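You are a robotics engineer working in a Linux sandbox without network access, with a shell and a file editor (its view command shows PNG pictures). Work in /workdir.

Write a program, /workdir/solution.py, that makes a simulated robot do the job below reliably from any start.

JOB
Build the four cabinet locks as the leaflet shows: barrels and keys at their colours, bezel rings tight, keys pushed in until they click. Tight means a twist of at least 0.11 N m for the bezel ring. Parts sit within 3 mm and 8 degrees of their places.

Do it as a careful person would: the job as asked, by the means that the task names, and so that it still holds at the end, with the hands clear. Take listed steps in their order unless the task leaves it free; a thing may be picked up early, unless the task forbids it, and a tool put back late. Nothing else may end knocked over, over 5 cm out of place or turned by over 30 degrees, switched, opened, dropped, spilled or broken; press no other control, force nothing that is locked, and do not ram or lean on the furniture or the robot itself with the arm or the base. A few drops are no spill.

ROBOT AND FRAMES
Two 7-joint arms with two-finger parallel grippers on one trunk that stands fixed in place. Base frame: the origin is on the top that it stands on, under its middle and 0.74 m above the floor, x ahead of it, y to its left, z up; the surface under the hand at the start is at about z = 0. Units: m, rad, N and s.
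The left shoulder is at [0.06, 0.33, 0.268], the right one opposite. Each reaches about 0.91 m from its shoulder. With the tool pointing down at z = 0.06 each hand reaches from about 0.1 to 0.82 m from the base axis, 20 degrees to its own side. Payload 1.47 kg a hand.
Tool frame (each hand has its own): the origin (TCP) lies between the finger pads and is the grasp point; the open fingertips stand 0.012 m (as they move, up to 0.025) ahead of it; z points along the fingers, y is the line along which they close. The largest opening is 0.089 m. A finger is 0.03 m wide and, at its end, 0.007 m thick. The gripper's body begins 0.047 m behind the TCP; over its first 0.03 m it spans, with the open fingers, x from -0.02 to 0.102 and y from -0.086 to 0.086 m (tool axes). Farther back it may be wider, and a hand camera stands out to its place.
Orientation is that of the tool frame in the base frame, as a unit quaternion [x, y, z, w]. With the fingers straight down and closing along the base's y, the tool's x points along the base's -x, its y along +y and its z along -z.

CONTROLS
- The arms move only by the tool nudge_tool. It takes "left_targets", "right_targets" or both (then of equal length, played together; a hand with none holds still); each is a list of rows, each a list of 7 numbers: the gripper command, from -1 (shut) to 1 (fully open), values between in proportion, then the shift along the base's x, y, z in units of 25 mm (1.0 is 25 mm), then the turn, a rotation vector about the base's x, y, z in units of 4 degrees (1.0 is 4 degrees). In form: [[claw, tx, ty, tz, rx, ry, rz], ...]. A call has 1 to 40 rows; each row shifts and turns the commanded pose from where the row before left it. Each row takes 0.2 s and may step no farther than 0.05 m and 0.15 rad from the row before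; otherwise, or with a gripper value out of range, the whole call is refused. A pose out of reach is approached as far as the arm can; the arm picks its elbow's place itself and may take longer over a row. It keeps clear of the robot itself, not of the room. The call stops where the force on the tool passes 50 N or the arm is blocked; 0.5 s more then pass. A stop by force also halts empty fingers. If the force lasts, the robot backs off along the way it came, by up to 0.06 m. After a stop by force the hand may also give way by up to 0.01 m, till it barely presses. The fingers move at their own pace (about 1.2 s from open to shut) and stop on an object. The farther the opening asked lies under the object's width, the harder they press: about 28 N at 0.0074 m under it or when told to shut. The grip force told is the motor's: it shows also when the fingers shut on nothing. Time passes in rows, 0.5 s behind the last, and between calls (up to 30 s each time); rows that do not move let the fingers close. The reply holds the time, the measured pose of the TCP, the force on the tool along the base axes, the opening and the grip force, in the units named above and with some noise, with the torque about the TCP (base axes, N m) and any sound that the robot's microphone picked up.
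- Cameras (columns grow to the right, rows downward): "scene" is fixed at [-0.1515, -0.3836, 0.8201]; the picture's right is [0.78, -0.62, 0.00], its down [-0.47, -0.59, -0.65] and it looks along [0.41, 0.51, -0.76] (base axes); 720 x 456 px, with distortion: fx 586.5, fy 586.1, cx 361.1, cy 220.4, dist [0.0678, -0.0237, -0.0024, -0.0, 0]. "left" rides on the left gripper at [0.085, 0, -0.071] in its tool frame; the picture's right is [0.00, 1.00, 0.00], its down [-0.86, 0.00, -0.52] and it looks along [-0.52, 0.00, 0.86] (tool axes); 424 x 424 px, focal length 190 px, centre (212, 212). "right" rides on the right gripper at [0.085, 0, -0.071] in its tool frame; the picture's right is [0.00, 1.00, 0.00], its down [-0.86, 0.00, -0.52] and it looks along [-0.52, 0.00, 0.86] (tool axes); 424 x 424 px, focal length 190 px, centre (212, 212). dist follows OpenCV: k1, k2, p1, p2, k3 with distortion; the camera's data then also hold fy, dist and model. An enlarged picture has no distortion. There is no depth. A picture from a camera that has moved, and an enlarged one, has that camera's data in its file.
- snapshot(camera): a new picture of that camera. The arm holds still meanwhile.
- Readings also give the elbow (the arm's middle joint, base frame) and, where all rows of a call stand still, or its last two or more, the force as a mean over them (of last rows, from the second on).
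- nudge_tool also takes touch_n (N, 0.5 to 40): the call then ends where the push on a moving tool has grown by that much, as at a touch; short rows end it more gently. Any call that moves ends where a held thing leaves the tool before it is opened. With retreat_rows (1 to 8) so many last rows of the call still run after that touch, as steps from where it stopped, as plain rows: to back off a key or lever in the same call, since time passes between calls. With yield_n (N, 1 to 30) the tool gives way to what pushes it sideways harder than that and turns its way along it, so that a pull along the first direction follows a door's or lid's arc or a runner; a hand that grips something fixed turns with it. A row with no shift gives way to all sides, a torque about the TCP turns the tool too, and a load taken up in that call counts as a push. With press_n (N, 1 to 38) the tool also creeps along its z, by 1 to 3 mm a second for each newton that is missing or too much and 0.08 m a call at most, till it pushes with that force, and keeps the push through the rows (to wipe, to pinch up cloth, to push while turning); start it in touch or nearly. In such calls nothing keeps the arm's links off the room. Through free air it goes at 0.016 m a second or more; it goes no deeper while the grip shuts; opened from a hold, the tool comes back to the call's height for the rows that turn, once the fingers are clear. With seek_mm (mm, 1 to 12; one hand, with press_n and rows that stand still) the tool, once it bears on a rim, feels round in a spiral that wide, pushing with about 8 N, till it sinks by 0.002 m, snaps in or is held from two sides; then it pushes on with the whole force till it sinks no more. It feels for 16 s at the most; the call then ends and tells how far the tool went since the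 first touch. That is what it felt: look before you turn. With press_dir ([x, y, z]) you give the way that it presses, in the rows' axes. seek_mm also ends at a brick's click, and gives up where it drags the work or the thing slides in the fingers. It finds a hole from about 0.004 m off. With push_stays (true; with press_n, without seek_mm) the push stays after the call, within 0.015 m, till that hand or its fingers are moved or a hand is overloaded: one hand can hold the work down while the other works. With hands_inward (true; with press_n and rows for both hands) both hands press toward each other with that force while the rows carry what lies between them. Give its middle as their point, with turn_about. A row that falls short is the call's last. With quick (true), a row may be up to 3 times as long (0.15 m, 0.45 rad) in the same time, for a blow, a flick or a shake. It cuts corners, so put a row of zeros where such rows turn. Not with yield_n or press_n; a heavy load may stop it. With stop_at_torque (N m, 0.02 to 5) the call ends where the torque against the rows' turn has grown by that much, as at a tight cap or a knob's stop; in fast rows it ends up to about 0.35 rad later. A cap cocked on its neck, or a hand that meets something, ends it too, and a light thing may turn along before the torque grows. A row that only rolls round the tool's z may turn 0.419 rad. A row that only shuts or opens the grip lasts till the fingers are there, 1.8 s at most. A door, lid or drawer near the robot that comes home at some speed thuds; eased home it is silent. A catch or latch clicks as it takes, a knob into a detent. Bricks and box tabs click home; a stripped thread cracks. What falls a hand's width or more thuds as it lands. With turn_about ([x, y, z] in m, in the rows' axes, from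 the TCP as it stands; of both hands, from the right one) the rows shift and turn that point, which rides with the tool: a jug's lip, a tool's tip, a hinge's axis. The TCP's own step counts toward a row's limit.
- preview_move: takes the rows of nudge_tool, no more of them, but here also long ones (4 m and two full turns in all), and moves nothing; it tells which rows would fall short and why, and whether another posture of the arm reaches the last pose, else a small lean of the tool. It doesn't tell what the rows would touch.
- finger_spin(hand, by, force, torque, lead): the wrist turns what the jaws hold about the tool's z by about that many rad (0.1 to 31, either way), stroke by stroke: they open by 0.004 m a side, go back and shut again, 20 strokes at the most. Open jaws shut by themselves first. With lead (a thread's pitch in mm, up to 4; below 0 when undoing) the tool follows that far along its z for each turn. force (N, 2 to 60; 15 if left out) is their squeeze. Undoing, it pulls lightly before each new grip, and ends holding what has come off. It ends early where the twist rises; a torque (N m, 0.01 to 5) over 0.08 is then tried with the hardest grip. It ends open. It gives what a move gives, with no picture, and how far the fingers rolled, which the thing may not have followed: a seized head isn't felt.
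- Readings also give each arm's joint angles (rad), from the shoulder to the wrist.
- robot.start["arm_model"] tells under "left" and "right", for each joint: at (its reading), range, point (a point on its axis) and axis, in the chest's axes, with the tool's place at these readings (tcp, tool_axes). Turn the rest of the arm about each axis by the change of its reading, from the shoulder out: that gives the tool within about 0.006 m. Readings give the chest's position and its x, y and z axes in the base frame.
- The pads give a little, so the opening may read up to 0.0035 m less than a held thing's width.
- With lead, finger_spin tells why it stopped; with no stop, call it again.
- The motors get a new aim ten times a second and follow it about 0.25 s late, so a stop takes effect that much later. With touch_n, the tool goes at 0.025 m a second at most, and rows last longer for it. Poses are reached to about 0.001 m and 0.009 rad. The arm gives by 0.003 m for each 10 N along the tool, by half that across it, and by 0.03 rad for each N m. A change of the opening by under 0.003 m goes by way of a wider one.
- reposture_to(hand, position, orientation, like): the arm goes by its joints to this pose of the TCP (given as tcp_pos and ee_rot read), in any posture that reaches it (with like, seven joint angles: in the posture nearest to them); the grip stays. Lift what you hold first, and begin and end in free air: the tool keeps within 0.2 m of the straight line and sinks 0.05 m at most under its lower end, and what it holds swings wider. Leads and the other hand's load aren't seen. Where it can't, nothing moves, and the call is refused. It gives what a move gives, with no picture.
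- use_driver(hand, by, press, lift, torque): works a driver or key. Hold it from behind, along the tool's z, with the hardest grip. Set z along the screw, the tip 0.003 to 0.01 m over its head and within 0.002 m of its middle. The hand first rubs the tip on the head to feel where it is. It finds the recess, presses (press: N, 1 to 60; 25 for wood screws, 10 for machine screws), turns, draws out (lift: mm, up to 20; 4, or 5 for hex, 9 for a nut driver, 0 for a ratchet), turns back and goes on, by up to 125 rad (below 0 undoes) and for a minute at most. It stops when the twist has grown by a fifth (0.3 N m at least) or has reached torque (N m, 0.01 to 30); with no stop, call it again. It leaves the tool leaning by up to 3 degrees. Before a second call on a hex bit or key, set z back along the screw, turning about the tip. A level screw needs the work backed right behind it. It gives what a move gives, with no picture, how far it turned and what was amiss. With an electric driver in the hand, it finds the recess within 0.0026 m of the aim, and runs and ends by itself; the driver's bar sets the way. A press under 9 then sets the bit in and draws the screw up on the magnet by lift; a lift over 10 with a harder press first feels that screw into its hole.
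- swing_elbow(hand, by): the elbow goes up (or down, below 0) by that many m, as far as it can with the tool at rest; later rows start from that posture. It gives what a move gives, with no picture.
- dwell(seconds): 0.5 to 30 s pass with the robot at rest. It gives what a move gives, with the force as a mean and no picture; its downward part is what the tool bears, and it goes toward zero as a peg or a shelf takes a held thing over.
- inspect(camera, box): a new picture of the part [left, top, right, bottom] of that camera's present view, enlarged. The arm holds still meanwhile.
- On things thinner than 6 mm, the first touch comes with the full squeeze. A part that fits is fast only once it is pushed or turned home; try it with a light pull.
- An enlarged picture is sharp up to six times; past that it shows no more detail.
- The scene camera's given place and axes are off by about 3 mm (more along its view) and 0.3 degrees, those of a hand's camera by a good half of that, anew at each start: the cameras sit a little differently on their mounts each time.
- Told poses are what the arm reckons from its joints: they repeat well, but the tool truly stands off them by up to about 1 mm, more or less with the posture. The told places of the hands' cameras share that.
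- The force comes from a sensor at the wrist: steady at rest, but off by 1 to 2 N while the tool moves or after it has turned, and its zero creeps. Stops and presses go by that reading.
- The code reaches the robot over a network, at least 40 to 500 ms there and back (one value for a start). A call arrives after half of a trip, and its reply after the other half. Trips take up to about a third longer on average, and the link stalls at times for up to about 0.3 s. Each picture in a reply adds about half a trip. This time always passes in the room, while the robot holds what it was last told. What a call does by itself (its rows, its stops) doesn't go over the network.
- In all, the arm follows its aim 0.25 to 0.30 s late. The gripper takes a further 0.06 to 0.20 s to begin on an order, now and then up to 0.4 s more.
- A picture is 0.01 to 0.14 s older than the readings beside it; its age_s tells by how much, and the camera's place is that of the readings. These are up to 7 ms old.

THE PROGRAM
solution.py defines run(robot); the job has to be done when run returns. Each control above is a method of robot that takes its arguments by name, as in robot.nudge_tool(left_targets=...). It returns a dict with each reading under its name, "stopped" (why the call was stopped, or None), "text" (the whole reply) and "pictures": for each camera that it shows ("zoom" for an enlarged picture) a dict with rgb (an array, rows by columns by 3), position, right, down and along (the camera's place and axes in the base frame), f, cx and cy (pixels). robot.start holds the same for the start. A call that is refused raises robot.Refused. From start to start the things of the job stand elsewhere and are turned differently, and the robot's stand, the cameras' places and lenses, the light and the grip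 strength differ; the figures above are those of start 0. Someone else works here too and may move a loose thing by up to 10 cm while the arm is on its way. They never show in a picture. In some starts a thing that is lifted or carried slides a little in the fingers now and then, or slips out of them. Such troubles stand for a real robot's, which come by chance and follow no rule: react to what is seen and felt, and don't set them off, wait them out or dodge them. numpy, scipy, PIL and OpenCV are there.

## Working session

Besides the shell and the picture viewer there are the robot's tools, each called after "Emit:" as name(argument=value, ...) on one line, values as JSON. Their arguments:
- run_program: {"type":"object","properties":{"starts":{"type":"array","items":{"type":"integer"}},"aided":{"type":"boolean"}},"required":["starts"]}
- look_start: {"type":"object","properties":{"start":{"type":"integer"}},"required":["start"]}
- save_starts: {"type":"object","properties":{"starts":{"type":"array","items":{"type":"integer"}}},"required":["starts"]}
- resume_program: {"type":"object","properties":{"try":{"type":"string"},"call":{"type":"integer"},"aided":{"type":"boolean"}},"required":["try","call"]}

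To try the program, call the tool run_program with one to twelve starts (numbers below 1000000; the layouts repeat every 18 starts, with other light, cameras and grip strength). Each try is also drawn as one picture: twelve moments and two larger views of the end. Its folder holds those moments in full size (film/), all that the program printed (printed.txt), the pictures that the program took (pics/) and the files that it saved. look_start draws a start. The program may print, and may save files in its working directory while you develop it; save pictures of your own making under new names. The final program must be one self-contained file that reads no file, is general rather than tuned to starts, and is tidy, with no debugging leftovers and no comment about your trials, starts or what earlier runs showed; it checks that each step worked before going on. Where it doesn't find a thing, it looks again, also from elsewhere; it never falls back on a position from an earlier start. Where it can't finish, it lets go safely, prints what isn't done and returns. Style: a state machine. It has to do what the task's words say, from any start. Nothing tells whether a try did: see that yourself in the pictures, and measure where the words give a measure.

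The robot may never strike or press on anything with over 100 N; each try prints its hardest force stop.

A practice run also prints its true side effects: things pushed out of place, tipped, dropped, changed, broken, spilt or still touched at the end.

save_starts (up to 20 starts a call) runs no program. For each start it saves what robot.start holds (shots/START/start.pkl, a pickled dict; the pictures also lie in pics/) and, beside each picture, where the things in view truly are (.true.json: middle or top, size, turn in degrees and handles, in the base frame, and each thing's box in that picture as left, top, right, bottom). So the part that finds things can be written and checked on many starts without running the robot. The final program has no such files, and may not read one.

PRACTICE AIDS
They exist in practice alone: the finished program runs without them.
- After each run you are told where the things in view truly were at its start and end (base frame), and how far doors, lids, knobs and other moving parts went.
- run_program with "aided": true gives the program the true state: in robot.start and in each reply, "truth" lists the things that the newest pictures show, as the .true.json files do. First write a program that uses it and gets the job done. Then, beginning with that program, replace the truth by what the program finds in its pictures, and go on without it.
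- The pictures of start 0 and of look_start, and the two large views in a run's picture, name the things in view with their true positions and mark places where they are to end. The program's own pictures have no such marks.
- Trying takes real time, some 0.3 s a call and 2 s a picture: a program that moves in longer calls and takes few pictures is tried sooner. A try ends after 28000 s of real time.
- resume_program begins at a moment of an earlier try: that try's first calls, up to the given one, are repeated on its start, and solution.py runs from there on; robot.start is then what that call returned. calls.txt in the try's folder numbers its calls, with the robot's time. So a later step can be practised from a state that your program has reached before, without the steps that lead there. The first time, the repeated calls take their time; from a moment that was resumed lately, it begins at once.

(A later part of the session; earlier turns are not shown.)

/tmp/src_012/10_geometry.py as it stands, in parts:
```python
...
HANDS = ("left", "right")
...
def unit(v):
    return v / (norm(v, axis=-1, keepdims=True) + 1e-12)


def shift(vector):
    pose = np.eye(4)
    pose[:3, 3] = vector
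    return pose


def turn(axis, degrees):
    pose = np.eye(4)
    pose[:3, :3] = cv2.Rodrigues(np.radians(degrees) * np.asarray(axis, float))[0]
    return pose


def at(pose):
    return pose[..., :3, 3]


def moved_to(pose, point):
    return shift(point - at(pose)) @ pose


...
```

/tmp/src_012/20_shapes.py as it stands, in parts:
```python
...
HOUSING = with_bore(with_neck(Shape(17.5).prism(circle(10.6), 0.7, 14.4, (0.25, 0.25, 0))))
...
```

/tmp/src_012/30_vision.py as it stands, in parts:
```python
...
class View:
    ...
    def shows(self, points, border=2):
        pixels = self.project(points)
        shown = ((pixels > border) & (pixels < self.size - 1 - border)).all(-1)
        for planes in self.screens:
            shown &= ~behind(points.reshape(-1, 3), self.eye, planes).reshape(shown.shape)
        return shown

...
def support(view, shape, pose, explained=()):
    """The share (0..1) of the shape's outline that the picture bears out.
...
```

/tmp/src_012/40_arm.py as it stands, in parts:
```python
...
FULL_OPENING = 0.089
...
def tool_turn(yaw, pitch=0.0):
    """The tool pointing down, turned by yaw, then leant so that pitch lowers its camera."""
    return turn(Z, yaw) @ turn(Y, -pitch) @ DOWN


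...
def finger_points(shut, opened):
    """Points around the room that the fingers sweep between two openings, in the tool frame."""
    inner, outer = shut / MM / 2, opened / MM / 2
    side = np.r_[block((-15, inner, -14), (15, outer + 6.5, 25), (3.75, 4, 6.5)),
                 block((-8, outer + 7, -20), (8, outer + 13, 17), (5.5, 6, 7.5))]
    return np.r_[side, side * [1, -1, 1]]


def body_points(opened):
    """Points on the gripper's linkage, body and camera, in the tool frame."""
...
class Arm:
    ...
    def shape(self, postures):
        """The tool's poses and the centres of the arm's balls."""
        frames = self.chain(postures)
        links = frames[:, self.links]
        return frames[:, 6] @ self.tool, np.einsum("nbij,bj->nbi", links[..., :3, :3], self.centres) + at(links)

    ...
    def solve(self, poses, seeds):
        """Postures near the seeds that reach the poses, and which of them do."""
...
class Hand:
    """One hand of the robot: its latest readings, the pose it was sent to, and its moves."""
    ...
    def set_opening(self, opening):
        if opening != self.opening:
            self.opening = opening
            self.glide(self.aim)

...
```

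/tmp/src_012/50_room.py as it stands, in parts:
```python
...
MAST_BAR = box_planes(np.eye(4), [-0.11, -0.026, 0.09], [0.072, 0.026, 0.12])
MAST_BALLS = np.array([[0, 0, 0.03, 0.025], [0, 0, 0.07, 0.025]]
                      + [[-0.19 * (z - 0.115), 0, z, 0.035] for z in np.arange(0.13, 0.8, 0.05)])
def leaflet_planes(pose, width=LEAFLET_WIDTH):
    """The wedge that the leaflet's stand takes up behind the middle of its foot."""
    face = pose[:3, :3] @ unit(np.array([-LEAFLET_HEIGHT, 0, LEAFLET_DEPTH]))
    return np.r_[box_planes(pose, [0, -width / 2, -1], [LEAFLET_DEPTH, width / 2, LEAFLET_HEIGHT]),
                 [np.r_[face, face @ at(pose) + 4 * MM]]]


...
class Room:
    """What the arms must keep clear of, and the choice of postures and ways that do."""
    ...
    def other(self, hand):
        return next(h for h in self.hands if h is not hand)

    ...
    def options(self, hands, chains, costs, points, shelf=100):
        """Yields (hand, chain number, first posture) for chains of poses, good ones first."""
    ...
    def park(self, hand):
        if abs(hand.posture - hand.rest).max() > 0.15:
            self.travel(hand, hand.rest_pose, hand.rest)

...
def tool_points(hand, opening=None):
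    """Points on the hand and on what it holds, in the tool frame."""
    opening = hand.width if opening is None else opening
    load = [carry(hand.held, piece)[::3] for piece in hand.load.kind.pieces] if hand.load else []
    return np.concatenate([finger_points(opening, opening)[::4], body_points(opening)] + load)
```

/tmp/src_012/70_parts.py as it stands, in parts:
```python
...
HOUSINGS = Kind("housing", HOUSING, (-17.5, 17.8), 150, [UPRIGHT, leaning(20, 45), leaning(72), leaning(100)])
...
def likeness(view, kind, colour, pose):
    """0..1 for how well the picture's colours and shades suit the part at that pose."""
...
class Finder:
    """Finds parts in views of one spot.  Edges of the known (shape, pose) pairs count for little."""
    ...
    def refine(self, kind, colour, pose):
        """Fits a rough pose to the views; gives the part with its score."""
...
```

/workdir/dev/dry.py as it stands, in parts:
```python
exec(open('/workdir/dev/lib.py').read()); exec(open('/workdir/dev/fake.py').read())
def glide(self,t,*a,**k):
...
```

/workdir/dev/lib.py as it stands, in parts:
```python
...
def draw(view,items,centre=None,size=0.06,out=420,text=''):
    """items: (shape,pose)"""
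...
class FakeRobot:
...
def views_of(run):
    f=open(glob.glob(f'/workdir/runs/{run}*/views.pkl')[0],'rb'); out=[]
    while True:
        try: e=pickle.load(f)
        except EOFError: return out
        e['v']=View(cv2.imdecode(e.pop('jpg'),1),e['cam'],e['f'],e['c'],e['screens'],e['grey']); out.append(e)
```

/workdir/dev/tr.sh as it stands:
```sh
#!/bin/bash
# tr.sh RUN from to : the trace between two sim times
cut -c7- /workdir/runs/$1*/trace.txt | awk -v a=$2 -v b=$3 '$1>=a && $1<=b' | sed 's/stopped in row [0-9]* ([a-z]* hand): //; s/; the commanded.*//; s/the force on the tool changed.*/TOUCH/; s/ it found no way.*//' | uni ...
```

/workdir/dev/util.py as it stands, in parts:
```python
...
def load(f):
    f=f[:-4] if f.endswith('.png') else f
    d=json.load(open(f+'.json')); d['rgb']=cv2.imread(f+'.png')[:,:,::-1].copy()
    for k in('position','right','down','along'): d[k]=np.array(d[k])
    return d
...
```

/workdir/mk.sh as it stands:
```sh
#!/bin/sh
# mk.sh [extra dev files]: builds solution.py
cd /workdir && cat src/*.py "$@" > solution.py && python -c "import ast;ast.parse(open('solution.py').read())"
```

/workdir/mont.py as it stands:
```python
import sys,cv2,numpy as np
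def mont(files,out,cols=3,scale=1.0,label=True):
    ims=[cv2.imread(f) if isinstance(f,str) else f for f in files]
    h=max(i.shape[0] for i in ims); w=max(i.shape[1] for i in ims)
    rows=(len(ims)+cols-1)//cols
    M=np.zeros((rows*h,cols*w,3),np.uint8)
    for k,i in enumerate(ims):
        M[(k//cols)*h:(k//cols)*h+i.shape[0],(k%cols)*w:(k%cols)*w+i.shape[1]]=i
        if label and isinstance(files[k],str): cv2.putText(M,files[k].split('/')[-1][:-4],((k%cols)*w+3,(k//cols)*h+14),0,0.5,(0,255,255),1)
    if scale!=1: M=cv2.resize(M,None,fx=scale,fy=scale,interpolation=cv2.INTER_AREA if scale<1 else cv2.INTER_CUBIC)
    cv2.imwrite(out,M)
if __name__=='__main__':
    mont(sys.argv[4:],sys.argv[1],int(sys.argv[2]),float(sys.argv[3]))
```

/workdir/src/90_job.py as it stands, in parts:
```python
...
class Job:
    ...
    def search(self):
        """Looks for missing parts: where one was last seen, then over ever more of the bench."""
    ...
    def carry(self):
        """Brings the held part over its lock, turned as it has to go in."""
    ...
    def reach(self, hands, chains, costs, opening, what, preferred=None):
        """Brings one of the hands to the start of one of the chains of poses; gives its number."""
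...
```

```bash
cd /workdir && cat runs/014*/trace.txt | cut -c1-700
```

```text
CASE ('80', 415) [-0.61 -0.52  0.    2.91 -0.01  1.28 -0.02]
 parked 0.02
 travel True [-0.59 -0.52 -0.02  2.91 -0.02  1.28 -0.01] [-0.2, -0.5, -0.1] 
 preview {'stopped': None, 'text': "left hand would fall short: row 1, 2 (row 1: the arm would meet the robot's body; short by 0.013 m and 0.0 rad; another posture of the arm reaches the last pose)", 'left hand would fall short': "row 1, 2 (row 1: the arm would meet the robot's body; short by 0.013 m and 0.0 rad; another posture of the arm reaches the last pose)", 'truth': [{'name': 'lock housing', 'centre': [0.354, 0.036, 0.018], 'size': [0.028, 0.028, 0.035], 'yaw': 55.0, 'tilt': 0, 'foot_top_z': [0.0, 0.035]}, {'name': 'red barrel', 'centre': [0.336, -0.214, 0.025], 'size': [0.014, 0.015, 0.034], 'yaw': -134.0, 'tilt': 0, 'foot_top_z': [0.008, 0.042]}, {'name': 'lock housing', 'centre': [
 glide [7.7, 4.8, 10.2] [-0.59 -0.54 -0.02  3.02 -0.02  1.18 -0.01] [0.9 0.5 0.1] left hand out of reach, approached as far as the arm can: row 3 (row 3: the arm would meet the robot's body; short by 0.013 m and 0.0 rad) | left joints allow a turn about the tool's z of: [0.0, -0.349]
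 glide [7.5, 4.6, 10.1] [-0.59 -0.47 -0.02  3.04 -0.02  1.1  -0.01] [-0.1  0.  -0.1] left joints allow a turn about the tool's z of: [0.0, -0.349]
 glide [7.0, 3.9, 10.3] [-0.58 -0.52 -0.02  2.87 -0.02  1.31 -0.01] [-0.1 -0.1 -0.3] left joints allow a turn about the tool's z of: [4.363, -3.316]
CASE ('80', 428) [ 0.27  0.64  0.    2.27  2.91 -1.27 -0.06]
 parked 0.01
 travel True [ 0.26  0.65  0.01  2.26  2.9  -1.28 -0.06] [0.6, 0.0, -0.4] 
 preview {'stopped': None, 'text': "left hand would fall short: row 1, 2 (row 1: the arm would meet the robot's body; short by 0.039 m and 0.0 rad; no clear posture reaches the last pose from here)", 'left hand would fall short': "row 1, 2 (row 1: the arm would meet the robot's body; short by 0.039 m and 0.0 rad; no clear posture reaches the last pose from here)", 'truth': [{'name': 'lock housing', 'centre': [0.354, 0.036, 0.018], 'size': [0.028, 0.028, 0.035], 'yaw': 55.0, 'tilt': 0, 'foot_top_z': [0.0, 0.035]}, {'name': 'red barrel', 'centre': [0.336, -0.214, 0.025], 'size': [0.014, 0.015, 0.034], 'yaw': -134.0, 'tilt': 0, 'foot_top_z': [0.008, 0.042]}, {'name': 'lock housing', 'centre': [
 glide [27.9, -16.3, 21.2] [ 0.26  0.66  0.    2.34  2.88 -1.18 -0.04] [-0.6 -0.5  0.2] left hand out of reach, approached as far as the arm can: row 2 (row 2: the arm would meet the robot's body; short by 0.015 m and 0.0 rad) | left joints allow a turn about the tool's z of: [3.84, -3.316]
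 glide [28.1, -16.3, 21.4] [ 0.26  0.72  0.    2.32  2.88 -1.15 -0.03] [-0.1  0.1 -0.3] left joints allow a turn about the tool's z of: [3.84, -3.316]
 glide [28.3, -16.8, 22.3] [ 0.26  0.63  0.04  2.17  2.92 -1.39 -0.06] [-0.1  0.1 -0.2] left joints allow a turn about the tool's z of: [3.665, -3.316]
CASE ('84', 293) [-0.45 -0.06  0.    2.69  0.32  1.47 -2.65]
 parked 0.01
 travel True [-0.39 -0.06 -0.06  2.69  0.32  1.47 -2.64] [-0.5, -0.1, -0.3] 
 preview {'stopped': None, 'text': "left hand would fall short: row 2 (row 2: the arm would meet the robot's body; short by 0.032 m and 0.0 rad; no clear posture reaches the last pose from here; it does with the tool turned by [-0.122, 0.209, -0.105] rad about the base axes)", 'left hand would fall short': "row 2 (row 2: the arm would meet the robot's body; short by 0.032 m and 0.0 rad; no clear posture reaches the last pose from here; it does with the tool turned by [-0.122, 0.209, -0.105] rad about the base axes)", 'truth': [{'name': 'lock housing', 'centre': [0.354, 0.036, 0.018], 'size': [0.028, 0.028, 0.035], 'yaw': 55.0, 'tilt': 0, 'foot_top_z': [0.0, 0.035]}, {'name': 'red barrel', 'c
 glide [1.4, 1.7, 1.8] [-0.34 -0.05 -0.01  2.87  0.42  1.28 -2.67] [-0.1  0.1 -0.2] left joints allow a turn about the tool's z of: [0.0, -2.618]
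 glide [1.3, 1.5, 16.1] [-0.34 -0.05 -0.01  2.87  0.42  1.28 -2.67] [0.  0.2 0.1] left hand out of reach, approached as far as the arm can: row 1 (row 1: the arm would meet the robot's body; short by 0.003 m and 0.0 rad) | left joints allow a turn about the tool's z of: [0.0, -2.618]
 glide [1.7, 2.5, 16.5] [-0.39 -0.11 -0.07  2.68  0.31  1.52 -2.62] [-0.1 -0.1 -0.3] left joints allow a turn about the tool's z of: [0.349, -5.585]
CASE ('76', 495) [ 1.63 -0.43  0.    2.96  2.59 -0.72 -1.06]
 parked 0.01
 travel True [ 1.62 -0.43  0.01  2.96  2.59 -0.72 -1.05] [-0.2, -0.2, -0.1] 
 preview {'stopped': None, 'text': 'every row is in reach', 'every row is in reach': '', 'truth': [{'name': 'lock housing', 'centre': [0.354, 0.036, 0.018], 'size': [0.028, 0.028, 0.035], 'yaw': 55.0, 'tilt': 0, 'foot_top_z': [0.0, 0.035]}, {'name': 'red barrel', 'centre': [0.336, -0.214, 0.025], 'size': [0.014, 0.015, 0.034], 'yaw': -134.0, 'tilt': 0, 'foot_top_z': [0.008, 0.042]}, {'name': 'lock housing', 'centre': [0.078, 0.015, 0.018], 'size': [0.028, 0.028, 0.035], 'yaw': 111.0, 'tilt': 0, 'foot_top_z': [0.0, 0.035]}, {'name': 'yellow barrel', 'centre': [0.219, -0.121, 0.017], 'size': [0.014, 0.015, 0.034], 'yaw': 106.0, 'tilt': 0, 'foot_top_z': [0.0, 0.034]}, {'name': 'lock housing', '
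 glide [0.4, -0.0, -0.1] [ 1.52 -0.25  0.04  3.    2.39 -0.52 -0.89] [0.4 0.1 0.3] left joints allow a turn about the tool's z of: [2.443, -1.745]
 glide [-0.2, 0.6, -0.2] [ 1.5  -0.18  0.12  3.04  2.3  -0.45 -0.71] [0.1 0.1 0.1] left joints allow a turn about the tool's z of: [2.443, -1.745]
 glide [-0.6, 0.2, -0.2] [ 1.61 -0.43  0.02  2.96  2.6  -0.72 -1.06] [ 0.2  0.  -0.3] left joints allow a turn about the tool's z of: [2.618, -1.396]
CASE ('87', 368) [ 1.79 -0.32  0.    2.85  2.71 -0.73 -0.98]
 parked 0.01
 travel True [ 1.77 -0.31  0.02  2.84  2.72 -0.73 -0.99] [-0.2, 0.2, 0.1] 
 preview {'stopped': None, 'text': 'every row is in reach', 'every row is in reach': '', 'truth': [{'name': 'lock housing', 'centre': [0.354, 0.036, 0.018], 'size': [0.028, 0.028, 0.035], 'yaw': 55.0, 'tilt': 0, 'foot_top_z': [0.0, 0.035]}, {'name': 'red barrel', 'centre': [0.336, -0.214, 0.025], 'size': [0.014, 0.015, 0.034], 'yaw': -134.0, 'tilt': 0, 'foot_top_z': [0.008, 0.042]}, {'name': 'lock housing', 'centre': [0.078, 0.015, 0.018], 'size': [0.028, 0.028, 0.035], 'yaw': 111.0, 'tilt': 0, 'foot_top_z': [0.0, 0.035]}, {'name': 'yellow barrel', 'centre': [0.219, -0.121, 0.017], 'size': [0.014, 0.015, 0.034], 'yaw': 106.0, 'tilt': 0, 'foot_top_z': [0.0, 0.034]}, {'name': 'lock housing', '
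 glide [-0.0, -0.7, -0.6] [ 1.7  -0.17  0.03  2.89  2.58 -0.55 -0.88] [0. 0. 0.] left joints allow a turn about the tool's z of: [2.793, -1.396]
 glide [-0.1, 0.6, 0.0] [ 1.7  -0.11  0.07  2.91  2.52 -0.49 -0.78] [0.3 0.1 0. ] left joints allow a turn about the tool's z of: [2.443, -1.396]
 glide [-0.2, 0.0, -0.5] [ 1.75 -0.31  0.04  2.84  2.72 -0.73 -1.  ] [ 0.5  0.1 -0.5] left joints allow a turn about the tool's z of: [2.793, -1.222]
   via [ 1.42 -0.33  0.02  2.78  1.82 -0.2  -1.46] [ 1.4  -0.33  0.04  2.77  1.84 -0.19 -1.48] 
   via [ 1.09 -0.34  0.01  2.71  0.91  0.33 -1.92] [ 1.1  -0.35  0.01  2.71  0.9   0.33 -1.91] 
   via [ 0.76 -0.36  0.    2.64 -0.    0.86 -2.38] [ 0.77 -0.36 -0.01  2.64  0.    0.86 -2.38] 
```

```bash
cd /workdir && cat > dev/x2.py <<'EOF'
def run(robot):
    import re,pickle,time
    out=open('trace.txt','w')
    def L(*a): print(*a,file=out,flush=True)
    hands=[Hand(robot,n) for n in HANDS]; room=Room(hands)
    room.walls=[np.array([[0,-1,0,-.5]])]; room.leaflet=leaflet_planes(shift(.47*X),.6)
    rng=np.random.default_rng(int(hands[0].pose[0,3]*1e6)); data=[]
    for h in hands: room.park(h); h.set_opening(0.037)
    targets={'L':np.array([.06,.33,0]),'R':np.array([.06,-.33,0]),'M':np.array([.03,0,0])}
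    for h,tn,N in ((hands[0],'L',22),(hands[1],'L',10),(hands[1],'R',22),(hands[0],'R',8),(hands[0],'M',8),(hands[1],'M',8)):
        n=0; room.park(room.other(h)); t0=time.time()
        while n<N and time.time()-t0<150:
            b=rng.uniform(-100,30)*(1 if tn=='L' else -1) if tn!='M' else rng.uniform(-70,70)
            p=targets[tn]+turn(Z,b)[:3,0]*rng.uniform(.15,.22)+rng.uniform(.1,.12)*Z
            pose=shift(p)@tool_turn(rng.uniform(0,360),rng.choice([0,0,15,30,-15,-30,-45,-60]))
            ch=pose[None,None]
            if not room.reach(room.options([h],ch,np.zeros(1),tool_points(h)),ch,2): continue
            n+=1
            for k in range(6):
                goal=targets[tn]+turn(Z,b+rng.uniform(-40,40))[:3,0]*.06+rng.uniform(.0,.06)*Z
                row=np.r_[2*h.opening/FULL_OPENING-1,(goal-p)/.025,0,0,0].tolist()
                t=robot.preview_move(**{h.name+'_targets':[row]})['text']
                m=re.search(r'short by ([0-9.]+) m',t)
                data.append((h.name,tn,h.posture,pose,goal,m and float(m[1]),t,room.other(h).posture))
            pickle.dump(data,open('data.pkl','wb'))
        L(h.name,tn,n,time.time()-t0)
EOF
./mk.sh dev/x2.py
```

```text
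(no output)
```

Emit:
run_program(starts=[55,84], aided=true)

```text
start 55: the program crashed; ended at 154 s after 243 calls; force stops 1, the hardest at 51 N; side effects: cl key yellow is still touched; picture: runs/015_start55/film.png
truly, at the start (base frame, m): lock housing middle [0.417, 0.068, 0.018], turned 27.0 degrees; red barrel middle [0.338, -0.1, 0.027], turned 165.0 degrees; lock housing middle [0.464, 0.129, 0.018], turned 78.0 degrees; yellow barrel middle [0.185, -0.163, 0.017], turned 45.0 degrees; lock housing middle [0.236, 0.061, 0.018], turned 27.0 degrees; green barrel middle [0.468, -0.075, 0.017], turned -114.0 degrees; lock housing middle [0.396, 0.001, 0.018], turned 43.0 degrees; blue barrel middle [0.299, -0.207, 0.025], turned -90.0 degrees; bezel ring middle [0.233, 0.332, 0.007], turned -6.0 degrees; red key middle [0.299, -0.266, 0.033], turned -90.0 degrees; bezel ring middle [0.364, 0.262, 0.015], turned -87.0 degrees; yellow key middle [0.407, -0.266, 0.033], turned -90.0 degrees; bezel ring middle [0.314, 0.386, 0.007], turned -15.0 degrees; green key middle [0.245, -0.266, 0.033], turned -90.0 degrees; bezel ring middle [0.5, 0.278, 0.007], turned -167.0 degrees; blue key middle [0.353, -0.266, 0.033], turned -90.0 degrees
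truly, at the end (base frame, m): lock housing middle [0.417, 0.068, 0.018], turned 27.0 degrees; red barrel middle [0.338, -0.1, 0.027], turned 165.0 degrees; lock housing middle [0.464, 0.129, 0.018], turned 78.0 degrees; yellow barrel middle [0.185, -0.163, 0.017], turned 45.0 degrees; lock housing middle [0.236, 0.061, 0.018], turned 27.0 degrees; green barrel middle [0.468, -0.075, 0.017], turned -114.0 degrees; lock housing middle [0.396, 0.001, 0.018], turned 43.0 degrees; blue barrel middle [0.299, -0.207, 0.025], turned -90.0 degrees; bezel ring middle [0.233, 0.332, 0.007], turned -6.0 degrees; bezel ring middle [0.364, 0.262, 0.015], turned -87.0 degrees; yellow key middle [0.415, -0.256, 0.043], turned -90.0 degrees; bezel ring middle [0.314, 0.386, 0.007], turned -15.0 degrees; bezel ring middle [0.5, 0.278, 0.007], turned -167.0 degrees; blue key middle [0.353, -0.266, 0.033], turned -90.0 degrees; cabinet lock leaflet middle [0.62, -0.026, 0.133], turned -93.0 degrees
Traceback (most recent call last):
  File "solution.py", line 1896, in run
    if not room.reach(room.options([h],ch,np.zeros(1),tool_points(h)),ch,2): continue
           ~~~~~~~~~~^^^^^^^^^^^^^^^^^^^^^^^^^^^^^^^^^^^^^^^^^^^^^^^^^^^^^^
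  File "solution.py", line 919, in reach
    if self.travel(hand, chains[index, 0], posture):
       ~~~~~~~~~~~^^^^^^^^^^^^^^^^^^^^^^^^^^^^^^^^^
  File "solution.py", line 906, in travel
    raise Mishap(f"the {hand.name} arm was stopped: {hand.stopped}")
<run_path>.Mishap: the right arm was stopped: stopped (right hand): the force on the tool passed its limit at 51 N (the readings are from after the stop); the commanded pose is now the measured one

start 84: the program ran to its end; ended at 461 s after 532 calls; force stops 0; side effects: none; picture: runs/015_start84/film.png
truly, at the start (base frame, m): lock housing middle [0.354, 0.036, 0.018], turned 55.0 degrees; red barrel middle [0.336, -0.214, 0.025], turned -134.0 degrees; lock housing middle [0.078, 0.015, 0.018], turned 111.0 degrees; yellow barrel middle [0.219, -0.121, 0.017], turned 106.0 degrees; lock housing middle [0.078, 0.217, 0.018], turned -147.0 degrees; green barrel middle [0.373, -0.203, 0.025], turned -14.0 degrees; lock housing middle [0.153, -0.034, 0.018], turned -42.0 degrees; blue barrel middle [0.318, -0.152, 0.007], turned 0.0 degrees; bezel ring middle [0.14, 0.1, 0.007], turned -26.0 degrees; red key middle [0.299, -0.266, 0.033], turned -90.0 degrees; bezel ring middle [0.395, 0.246, 0.015], turned 116.0 degrees; yellow key middle [0.407, -0.266, 0.033], turned -90.0 degrees; bezel ring middle [0.422, 0.103, 0.007], turned 134.0 degrees; green key middle [0.245, -0.266, 0.033], turned -90.0 degrees; bezel ring middle [0.416, 0.186, 0.015], turned 14.0 degrees; blue key middle [0.353, -0.266, 0.033], turned -90.0 degrees
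truly, at the end (base frame, m): lock housing middle [0.354, 0.036, 0.018], turned 55.0 degrees; red barrel middle [0.336, -0.214, 0.025], turned -134.0 degrees; lock housing middle [0.078, 0.015, 0.018], turned 111.0 degrees; yellow barrel middle [0.219, -0.121, 0.017], turned 106.0 degrees; lock housing middle [0.078, 0.217, 0.018], turned -147.0 degrees; green barrel middle [0.373, -0.203, 0.025], turned -14.0 degrees; lock housing middle [0.153, -0.034, 0.018], turned -42.0 degrees; blue barrel middle [0.318, -0.152, 0.007], turned 0.0 degrees; bezel ring middle [0.14, 0.1, 0.007], turned -26.0 degrees; bezel ring middle [0.395, 0.246, 0.015], turned 116.0 degrees; yellow key middle [0.407, -0.266, 0.033], turned -90.0 degrees; bezel ring middle [0.422, 0.103, 0.007], turned 134.0 degrees; bezel ring middle [0.416, 0.186, 0.015], turned 14.0 degrees; blue key middle [0.353, -0.266, 0.033], turned -90.0 degrees
```

```bash
cd /workdir; cat runs/015*/trace.txt; cat > /tmp/c.py <<'EOF'
exec(open('/workdir/dev/lib.py').read())
import re
D=sum([pickle.load(open(f,'rb')) for f in glob.glob('/workdir/runs/015*/data.pkl')],[])
print(collections.Counter(re.sub(r'[-0-9.]+','',d[6])[:110] for d in D).most_common(12))
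R=FakeRobot(0); H={n:Hand(R,n) for n in HANDS}; room=Room(list(H.values()))
pts=np.r_[finger_points(.037,.037),body_points(.037)]
res=collections.defaultdict(list); B=[]
for name,tn,q,pose,goal,short,t,oq in D:
    if short is None or 'meet' not in t: continue
    h=H[name]; p=goal-short*unit(goal-at(pose)); P=moved_to(pose,p)
    qq,ok=h.arm.solve(P[None],[q]); tools,balls=h.arm.shape(qq); balls=balls[0]; o=room.other(h); ob=o.arm.shape(oq[None])[1][0]
    B.append((name,tn,qq[0],P,oq))
    sp=np.r_[carry(P,pts),balls[-9:]]; sr=np.r_[np.zeros(len(pts)),h.arm.radii[-9:]]
    C=np.r_[balls[:h.arm.trunk],ob,MAST_BALLS[:,:3]]; CR=np.r_[h.arm.radii[:h.arm.trunk],o.arm.radii,MAST_BALLS[:,3]]
    G=cdist(sp,C)-sr[:,None]-CR; G[-9:-4,:h.arm.trunk]=1
    G=np.c_[G,(sp@MAST_BAR[:,:3].T-MAST_BAR[:,3]).max(1)-sr]
    i,j=np.unravel_index(G.argmin(),G.shape)
    what='arm%d'%(i-len(pts)) if i>=len(pts) else 'finger' if pts[i,2]>-.021 else 'camera' if pts[i,0]>.04 else 'link' if pts[i,2]>-.078 else 'body'
    res[name,tn,what,'own%d'%j if j<11 else 'oth%d'%(j-11) if j<11+len(ob) else 'mast' if j<len(C) else 'bar'].append(G.min()*1000)
for k in sorted(res): print(k,len(res[k]),np.percentile(res[k],[0,50,100]).round(0))
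pickle.dump(B,open('/tmp/B.pkl','wb'))
EOF
timeout 200 python3 /tmp/c.py
```

```text
left L 22 147.61345171928406
right L 10 62.13487100601196
left L 17 156.39512825012207
right L 10 88.34644961357117
right R 17 150.756831407547
left R 8 89.57258009910583
left M 8 83.53306818008423
right M 8 59.370712995529175
[("left hand would fall short: row  (row : the arm would meet the robot's body; short by  m and  rad; no clear po", 257), ("right hand would fall short: row  (row : the arm would meet the robot's body; short by  m and  rad; no clear p", 197), ('right hand would fall short: row  (row : the arm would meet the other arm; short by  m and  rad; no clear post', 55), ('left hand would fall short: row  (row : joint ,  at its end ( is at the shoulder); short by  m and  rad; no cl', 32), ('every row is in reach', 28), ('left hand would fall short: row  (row : the arm would meet the other arm; short by  m and  rad; no clear postu', 15), ('right hand would fall short: row  (row : joint ,  at its end ( is at the shoulder); short by  m and  rad; no c', 12), ('left hand would fall short: row  (row : joint  at its end ( is at the shoulder); short by  m and  rad; no clea', 4), ('right hand would fall short: row  (row : joint  at its end ( is at the shoulder); short by  m and  rad; no cle', 3), ("right hand would fall short: row  (row : the arm would meet the robot's body; short by  m and  rad; another po", 3)]
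('left', 'L', 'arm5', 'own5') 9 [ 8. 18. 35.]
('left', 'L', 'body', 'own4') 21 [ 2.  8. 14.]
('left', 'L', 'body', 'own6') 6 [ 3.  7. 10.]
('left', 'L', 'camera', 'own3') 26 [ 5. 15. 25.]
('left', 'L', 'finger', 'own0') 11 [ 7. 32. 35.]
('left', 'L', 'finger', 'own1') 18 [25. 34. 37.]
('left', 'L', 'link', 'own1') 3 [ 9. 28. 30.]
('left', 'L', 'link', 'own2') 97 [ 2. 14. 33.]
('left', 'L', 'link', 'own3') 7 [11. 12. 13.]
('left', 'M', 'arm7', 'mast') 2 [-24. -24. -23.]
('left', 'M', 'body', 'bar') 2 [-14. -13. -12.]
('left', 'M', 'body', 'mast') 4 [-32. -26. -21.]
('left', 'M', 'camera', 'bar') 3 [-14. -13.  20.]
('left', 'M', 'camera', 'mast') 5 [-26. -21. -16.]
('left', 'M', 'link', 'bar') 9 [-15. -12.  -9.]
('left', 'M', 'link', 'mast') 1 [-11. -11. -11.]
('left', 'R', 'body', 'oth3') 2 [12. 23. 34.]
('left', 'R', 'body', 'oth4') 4 [12. 23. 30.]
('left', 'R', 'camera', 'oth3') 7 [ 3. 11. 30.]
('left', 'R', 'camera', 'oth4') 1 [30. 30. 30.]
('left', 'R', 'finger', 'oth0') 2 [30. 34. 39.]
('left', 'R', 'finger', 'oth1') 10 [30. 35. 43.]
('left', 'R', 'link', 'oth1') 1 [36. 36. 36.]
('left', 'R', 'link', 'oth2') 14 [10. 13. 32.]
('left', 'R', 'link', 'oth3') 7 [15. 66. 67.]
('right', 'L', 'arm5', 'bar') 6 [ 3. 12. 28.]
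('right', 'L', 'arm7', 'oth6') 8 [ 9. 14. 17.]
('right', 'L', 'arm8', 'oth6') 1 [21. 21. 21.]
('right', 'L', 'body', 'oth6') 42 [-3.  6. 21.]
('right', 'L', 'camera', 'oth3') 2 [29. 29. 29.]
('right', 'L', 'camera', 'oth6') 8 [12. 23. 24.]
('right', 'L', 'finger', 'oth0') 8 [23. 29. 31.]
('right', 'L', 'finger', 'oth1') 19 [23. 29. 36.]
('right', 'L', 'link', 'oth1') 1 [25. 25. 25.]
('right', 'L', 'link', 'oth2') 22 [ 9. 14. 27.]
('right', 'L', 'link', 'oth3') 3 [15. 16. 19.]
('right', 'M', 'arm4', 'mast') 1 [-20. -20. -20.]
('right', 'M', 'arm6', 'own5') 4 [11. 13. 15.]
('right', 'M', 'body', 'bar') 1 [-7. -7. -7.]
('right', 'M', 'camera', 'bar') 2 [-3. -3. -3.]
('right', 'M', 'camera', 'mast') 1 [-11. -11. -11.]
('right', 'M', 'link', 'bar') 32 [-15. -13.  -3.]
('right', 'M', 'link', 'mast') 1 [-4. -4. -4.]
('right', 'R', 'arm5', 'own5') 11 [ 7. 10. 14.]
('right', 'R', 'body', 'own4') 6 [10. 11. 12.]
('right', 'R', 'body', 'own6') 1 [8. 8. 8.]
('right', 'R', 'camera', 'own2') 1 [12. 12. 12.]
('right', 'R', 'camera', 'own3') 21 [ 3.  9. 35.]
('right', 'R', 'finger', 'own0') 1 [35. 35. 35.]
('right', 'R', 'finger', 'own1') 6 [31. 33. 35.]
('right', 'R', 'link', 'own2') 33 [ 1. 18. 35.]
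('right', 'R', 'link', 'own3') 13 [ 4. 19. 22.]
```

```bash
cd /workdir && cat > /tmp/c2.py <<'EOF'
exec(open('/workdir/dev/lib.py').read())
B=pickle.load(open('/tmp/B.pkl','rb'))
R=FakeRobot(0); H={n:Hand(R,n) for n in HANDS}; room=Room(list(H.values()))
for q in ([-0.59,-0.54,-0.02,3.02,-0.02,1.18,-0.01],[0.26,0.66,0.,2.34,2.88,-1.18,-0.04],[-0.34,-0.05,-0.01,2.87,0.42,1.28,-2.67]):
    B.append(('left','X%d'%len(B),np.array(q),H['left'].arm.shape(np.array([q]))[0][0],H['right'].rest))
for op in (.037,.089):
  pts=np.r_[finger_points(op,op),body_points(op)]
  res=collections.defaultdict(list)
  for name,tn,q,P,oq in B:
    if tn=='M': continue
    h=H[name]; balls=h.arm.shape(q[None])[1][0]; o=room.other(h); ob=o.arm.shape(oq[None])[1][0]
    sp=np.r_[carry(P,pts),balls[-9:]]; sr=np.r_[np.zeros(len(pts)),h.arm.radii[-9:]]
    C=np.r_[balls[:h.arm.trunk],ob]; CR=np.r_[h.arm.radii[:h.arm.trunk],o.arm.radii]
    G=cdist(sp,C)-sr[:,None]-CR; G[-9:-4,:h.arm.trunk]=1
    i,j=np.unravel_index(G.argmin(),G.shape)
    what='arm' if i>=len(pts) else 'finger' if pts[i,2]>-.021 else 'camera' if pts[i,0]>.04 else 'link' if pts[i,2]>-.078 else 'body'
    res[tn if tn[0]=='X' else '',what,'col' if j%11<6 and j<17 else 'shoulder'].append(G.min()*1000)
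  print(op)
  for k in sorted(res): print(k,len(res[k]),np.percentile(res[k],[0,10,50,90,100]).round(0))
EOF
timeout 200 python3 /tmp/c2.py
```

```text
0.037
('', 'arm', 'col') 20 [ 7.  8. 13. 32. 35.]
('', 'arm', 'shoulder') 9 [ 9. 11. 15. 18. 21.]
('', 'body', 'col') 33 [ 2.  5. 11. 21. 34.]
('', 'body', 'shoulder') 49 [-3.  3.  6. 11. 21.]
('', 'camera', 'col') 64 [ 3.  6. 13. 28. 35.]
('', 'camera', 'shoulder') 8 [12. 13. 23. 24. 24.]
('', 'finger', 'col') 75 [ 7. 25. 33. 36. 43.]
('', 'link', 'col') 201 [ 1.  7. 15. 25. 67.]
('X527', 'finger', 'col') 1 [37. 37. 37. 37. 37.]
('X528', 'finger', 'col') 1 [35. 35. 35. 35. 35.]
('X529', 'link', 'col') 1 [20. 20. 20. 20. 20.]
0.089
('', 'arm', 'col') 13 [ 7.  8. 13. 31. 35.]
('', 'arm', 'shoulder') 1 [13. 13. 13. 13. 13.]
('', 'body', 'col') 26 [ 2.  4. 10. 23. 34.]
('', 'body', 'shoulder') 29 [-3.  2.  5.  8. 10.]
('', 'camera', 'col') 41 [ 3.  5. 11. 21. 26.]
('', 'camera', 'shoulder') 6 [22. 23. 23. 24. 24.]
('', 'finger', 'col') 126 [-5.  5. 13. 35. 46.]
('', 'link', 'col') 217 [-15.  -8.  -1.   9.  52.]
('X527', 'finger', 'col') 1 [45. 45. 45. 45. 45.]
('X528', 'finger', 'col') 1 [17. 17. 17. 17. 17.]
('X529', 'link', 'col') 1 [4. 4. 4. 4. 4.]
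```

```bash
cd /workdir && cat mont.py | head -20; cat > /tmp/a.py <<'EOF'
exec(open('/workdir/dev/lib.py').read())
ims=[]
def show(run,lo,hi,pose,mx=6):
    k=0
    for e in views_of(run):
        v=e['v']
        if lo<=e['n']<=hi and v.shows(at(pose)[None],20)[0] and k<mx:
            F=Finder([v],None); p=F.refine(HOUSINGS,None,pose); k+=1
            ims.append(draw(v,[],at(pose),.075,260,f"{run[-2:]} #{e['n']} s{p.score:.2f} sup{support(v,HOUSING,p.pose):.2f} l{likeness(v,HOUSINGS,None,p.pose):.2f}"))
    ims.extend([np.zeros((260,260,3),np.uint8)]*(mx-k))
show('013_start74',120,135,shift([.3284,.0012,.0133])@turn(Z,177.2)@turn(Y,100),3)
show('013_start74',146,170,shift([.330,.160,.0135])@turn(Z,0)@turn(Y,100),3)
show('013_start77',210,383,shift([.4688,.3788,.0175]))
show('013_start81',346,800,shift([.248,.096,.0175]))
show('013_start84',231,293,shift([.145,.253,.014])@turn(Z,-120)@turn(Y,100))
cv2.imwrite('/tmp/a.png',np.vstack([np.hstack(ims[i:i+6]) for i in range(0,len(ims),6)]))
EOF
timeout 500 python3 /tmp/a.py; dev/tr.sh 013_start81 590 1500 | grep "note\|MISHAP" | head; grep note runs/013_start81/trace.txt | head -20 | cut -c7-
```

```text
import sys,cv2,numpy as np
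def mont(files,out,cols=3,scale=1.0,label=True):
    ims=[cv2.imread(f) if isinstance(f,str) else f for f in files]
    h=max(i.shape[0] for i in ims); w=max(i.shape[1] for i in ims)
    rows=(len(ims)+cols-1)//cols
    M=np.zeros((rows*h,cols*w,3),np.uint8)
    for k,i in enumerate(ims):
        M[(k//cols)*h:(k//cols)*h+i.shape[0],(k%cols)*w:(k%cols)*w+i.shape[1]]=i
        if label and isinstance(files[k],str): cv2.putText(M,files[k].split('/')[-1][:-4],((k%cols)*w+3,(k//cols)*h+14),0,0.5,(0,255,255),1)
    if scale!=1: M=cv2.resize(M,None,fx=scale,fy=scale,interpolation=cv2.INTER_AREA if scale<1 else cv2.INTER_CUBIC)
    cv2.imwrite(out,M)
if __name__=='__main__':
    mont(sys.argv[4:],sys.argv[1],int(sys.argv[2]),float(sys.argv[3]))
  597 MISHAP no hand can reach the housing
  632   note #388 housing [470.1, -53.9, 18.0] tilt 98.3 yaw 3.1 0.36
  632 MISHAP no hand can reach the housing
  752   note #438 bezel ring [-15.6, -28.6, 34.9] tilt 92.7 yaw 76.7 0.39
  793   note #458 bezel ring [243.9, -255.3, 11.6] tilt 155.6 yaw 3.0 0.37
  103   note #60 bezel ring [263.7, 314.6, 6.5] tilt 0.0 yaw -100.8 0.86
  109   note #64 bezel ring [273.5, 191.3, 14.5] tilt 0.0 yaw -17.1 0.84
  115   note #68 bezel ring [338.8, 301.3, 6.5] tilt 0.0 yaw -96.4 0.87
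  129   note #73 bezel ring [155.7, 224.7, 6.5] tilt 0.0 yaw -72.1 0.91
  136   note #77 housing [204.6, 52.0, 17.5] tilt 0.0 yaw -47.0 0.79
  143   note #81 green barrel [366.8, -203.2, 17.0] tilt 0.0 yaw -151.6 0.79
  152   note #85 yellow barrel [188.9, -91.1, 17.0] tilt 0.0 yaw -61.0 0.79
  163   note #89 yellow key [405.8, -316.7, 48.0] tilt 0.0 yaw 0.2 0.59
  173   note #93 blue barrel [194.8, -125.1, 17.0] tilt 0.0 yaw -156.5 0.73
  183   note #97 blue key [351.6, -316.8, 48.0] tilt 0.0 yaw -0.2 0.59
  197   note #102 housing [537.4, 143.1, 17.5] tilt 0.0 yaw -140.0 0.81
  207   note #107 red key [297.7, -316.5, 48.0] tilt 0.0 yaw 0.5 0.58
  217   note #111 green key [243.8, -316.6, 48.0] tilt 0.0 yaw 0.5 0.59
  254   note #116 housing [262.4, 89.7, 15.7] tilt 73.1 yaw -94.4 0.56
  285   note #131 bezel ring [9.4, -35.3, 55.6] tilt 95.7 yaw 108.1 0.44
  380   note #226 housing [368.0, 18.5, 17.5] tilt 0.0 yaw -127.9 0.77
  406   note #234 housing [456.4, -62.2, 18.9] tilt 73.3 yaw 13.1 0.37
  524   note #315 red barrel [352.0, -258.6, 25.0] tilt 0.0 yaw 108.6 0.65
  573   note #355 housing [146.9, 42.8, 17.5] tilt 0.0 yaw -17.1 0.80
  632   note #388 housing [470.1, -53.9, 18.0] tilt 98.3 yaw 3.1 0.36
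```

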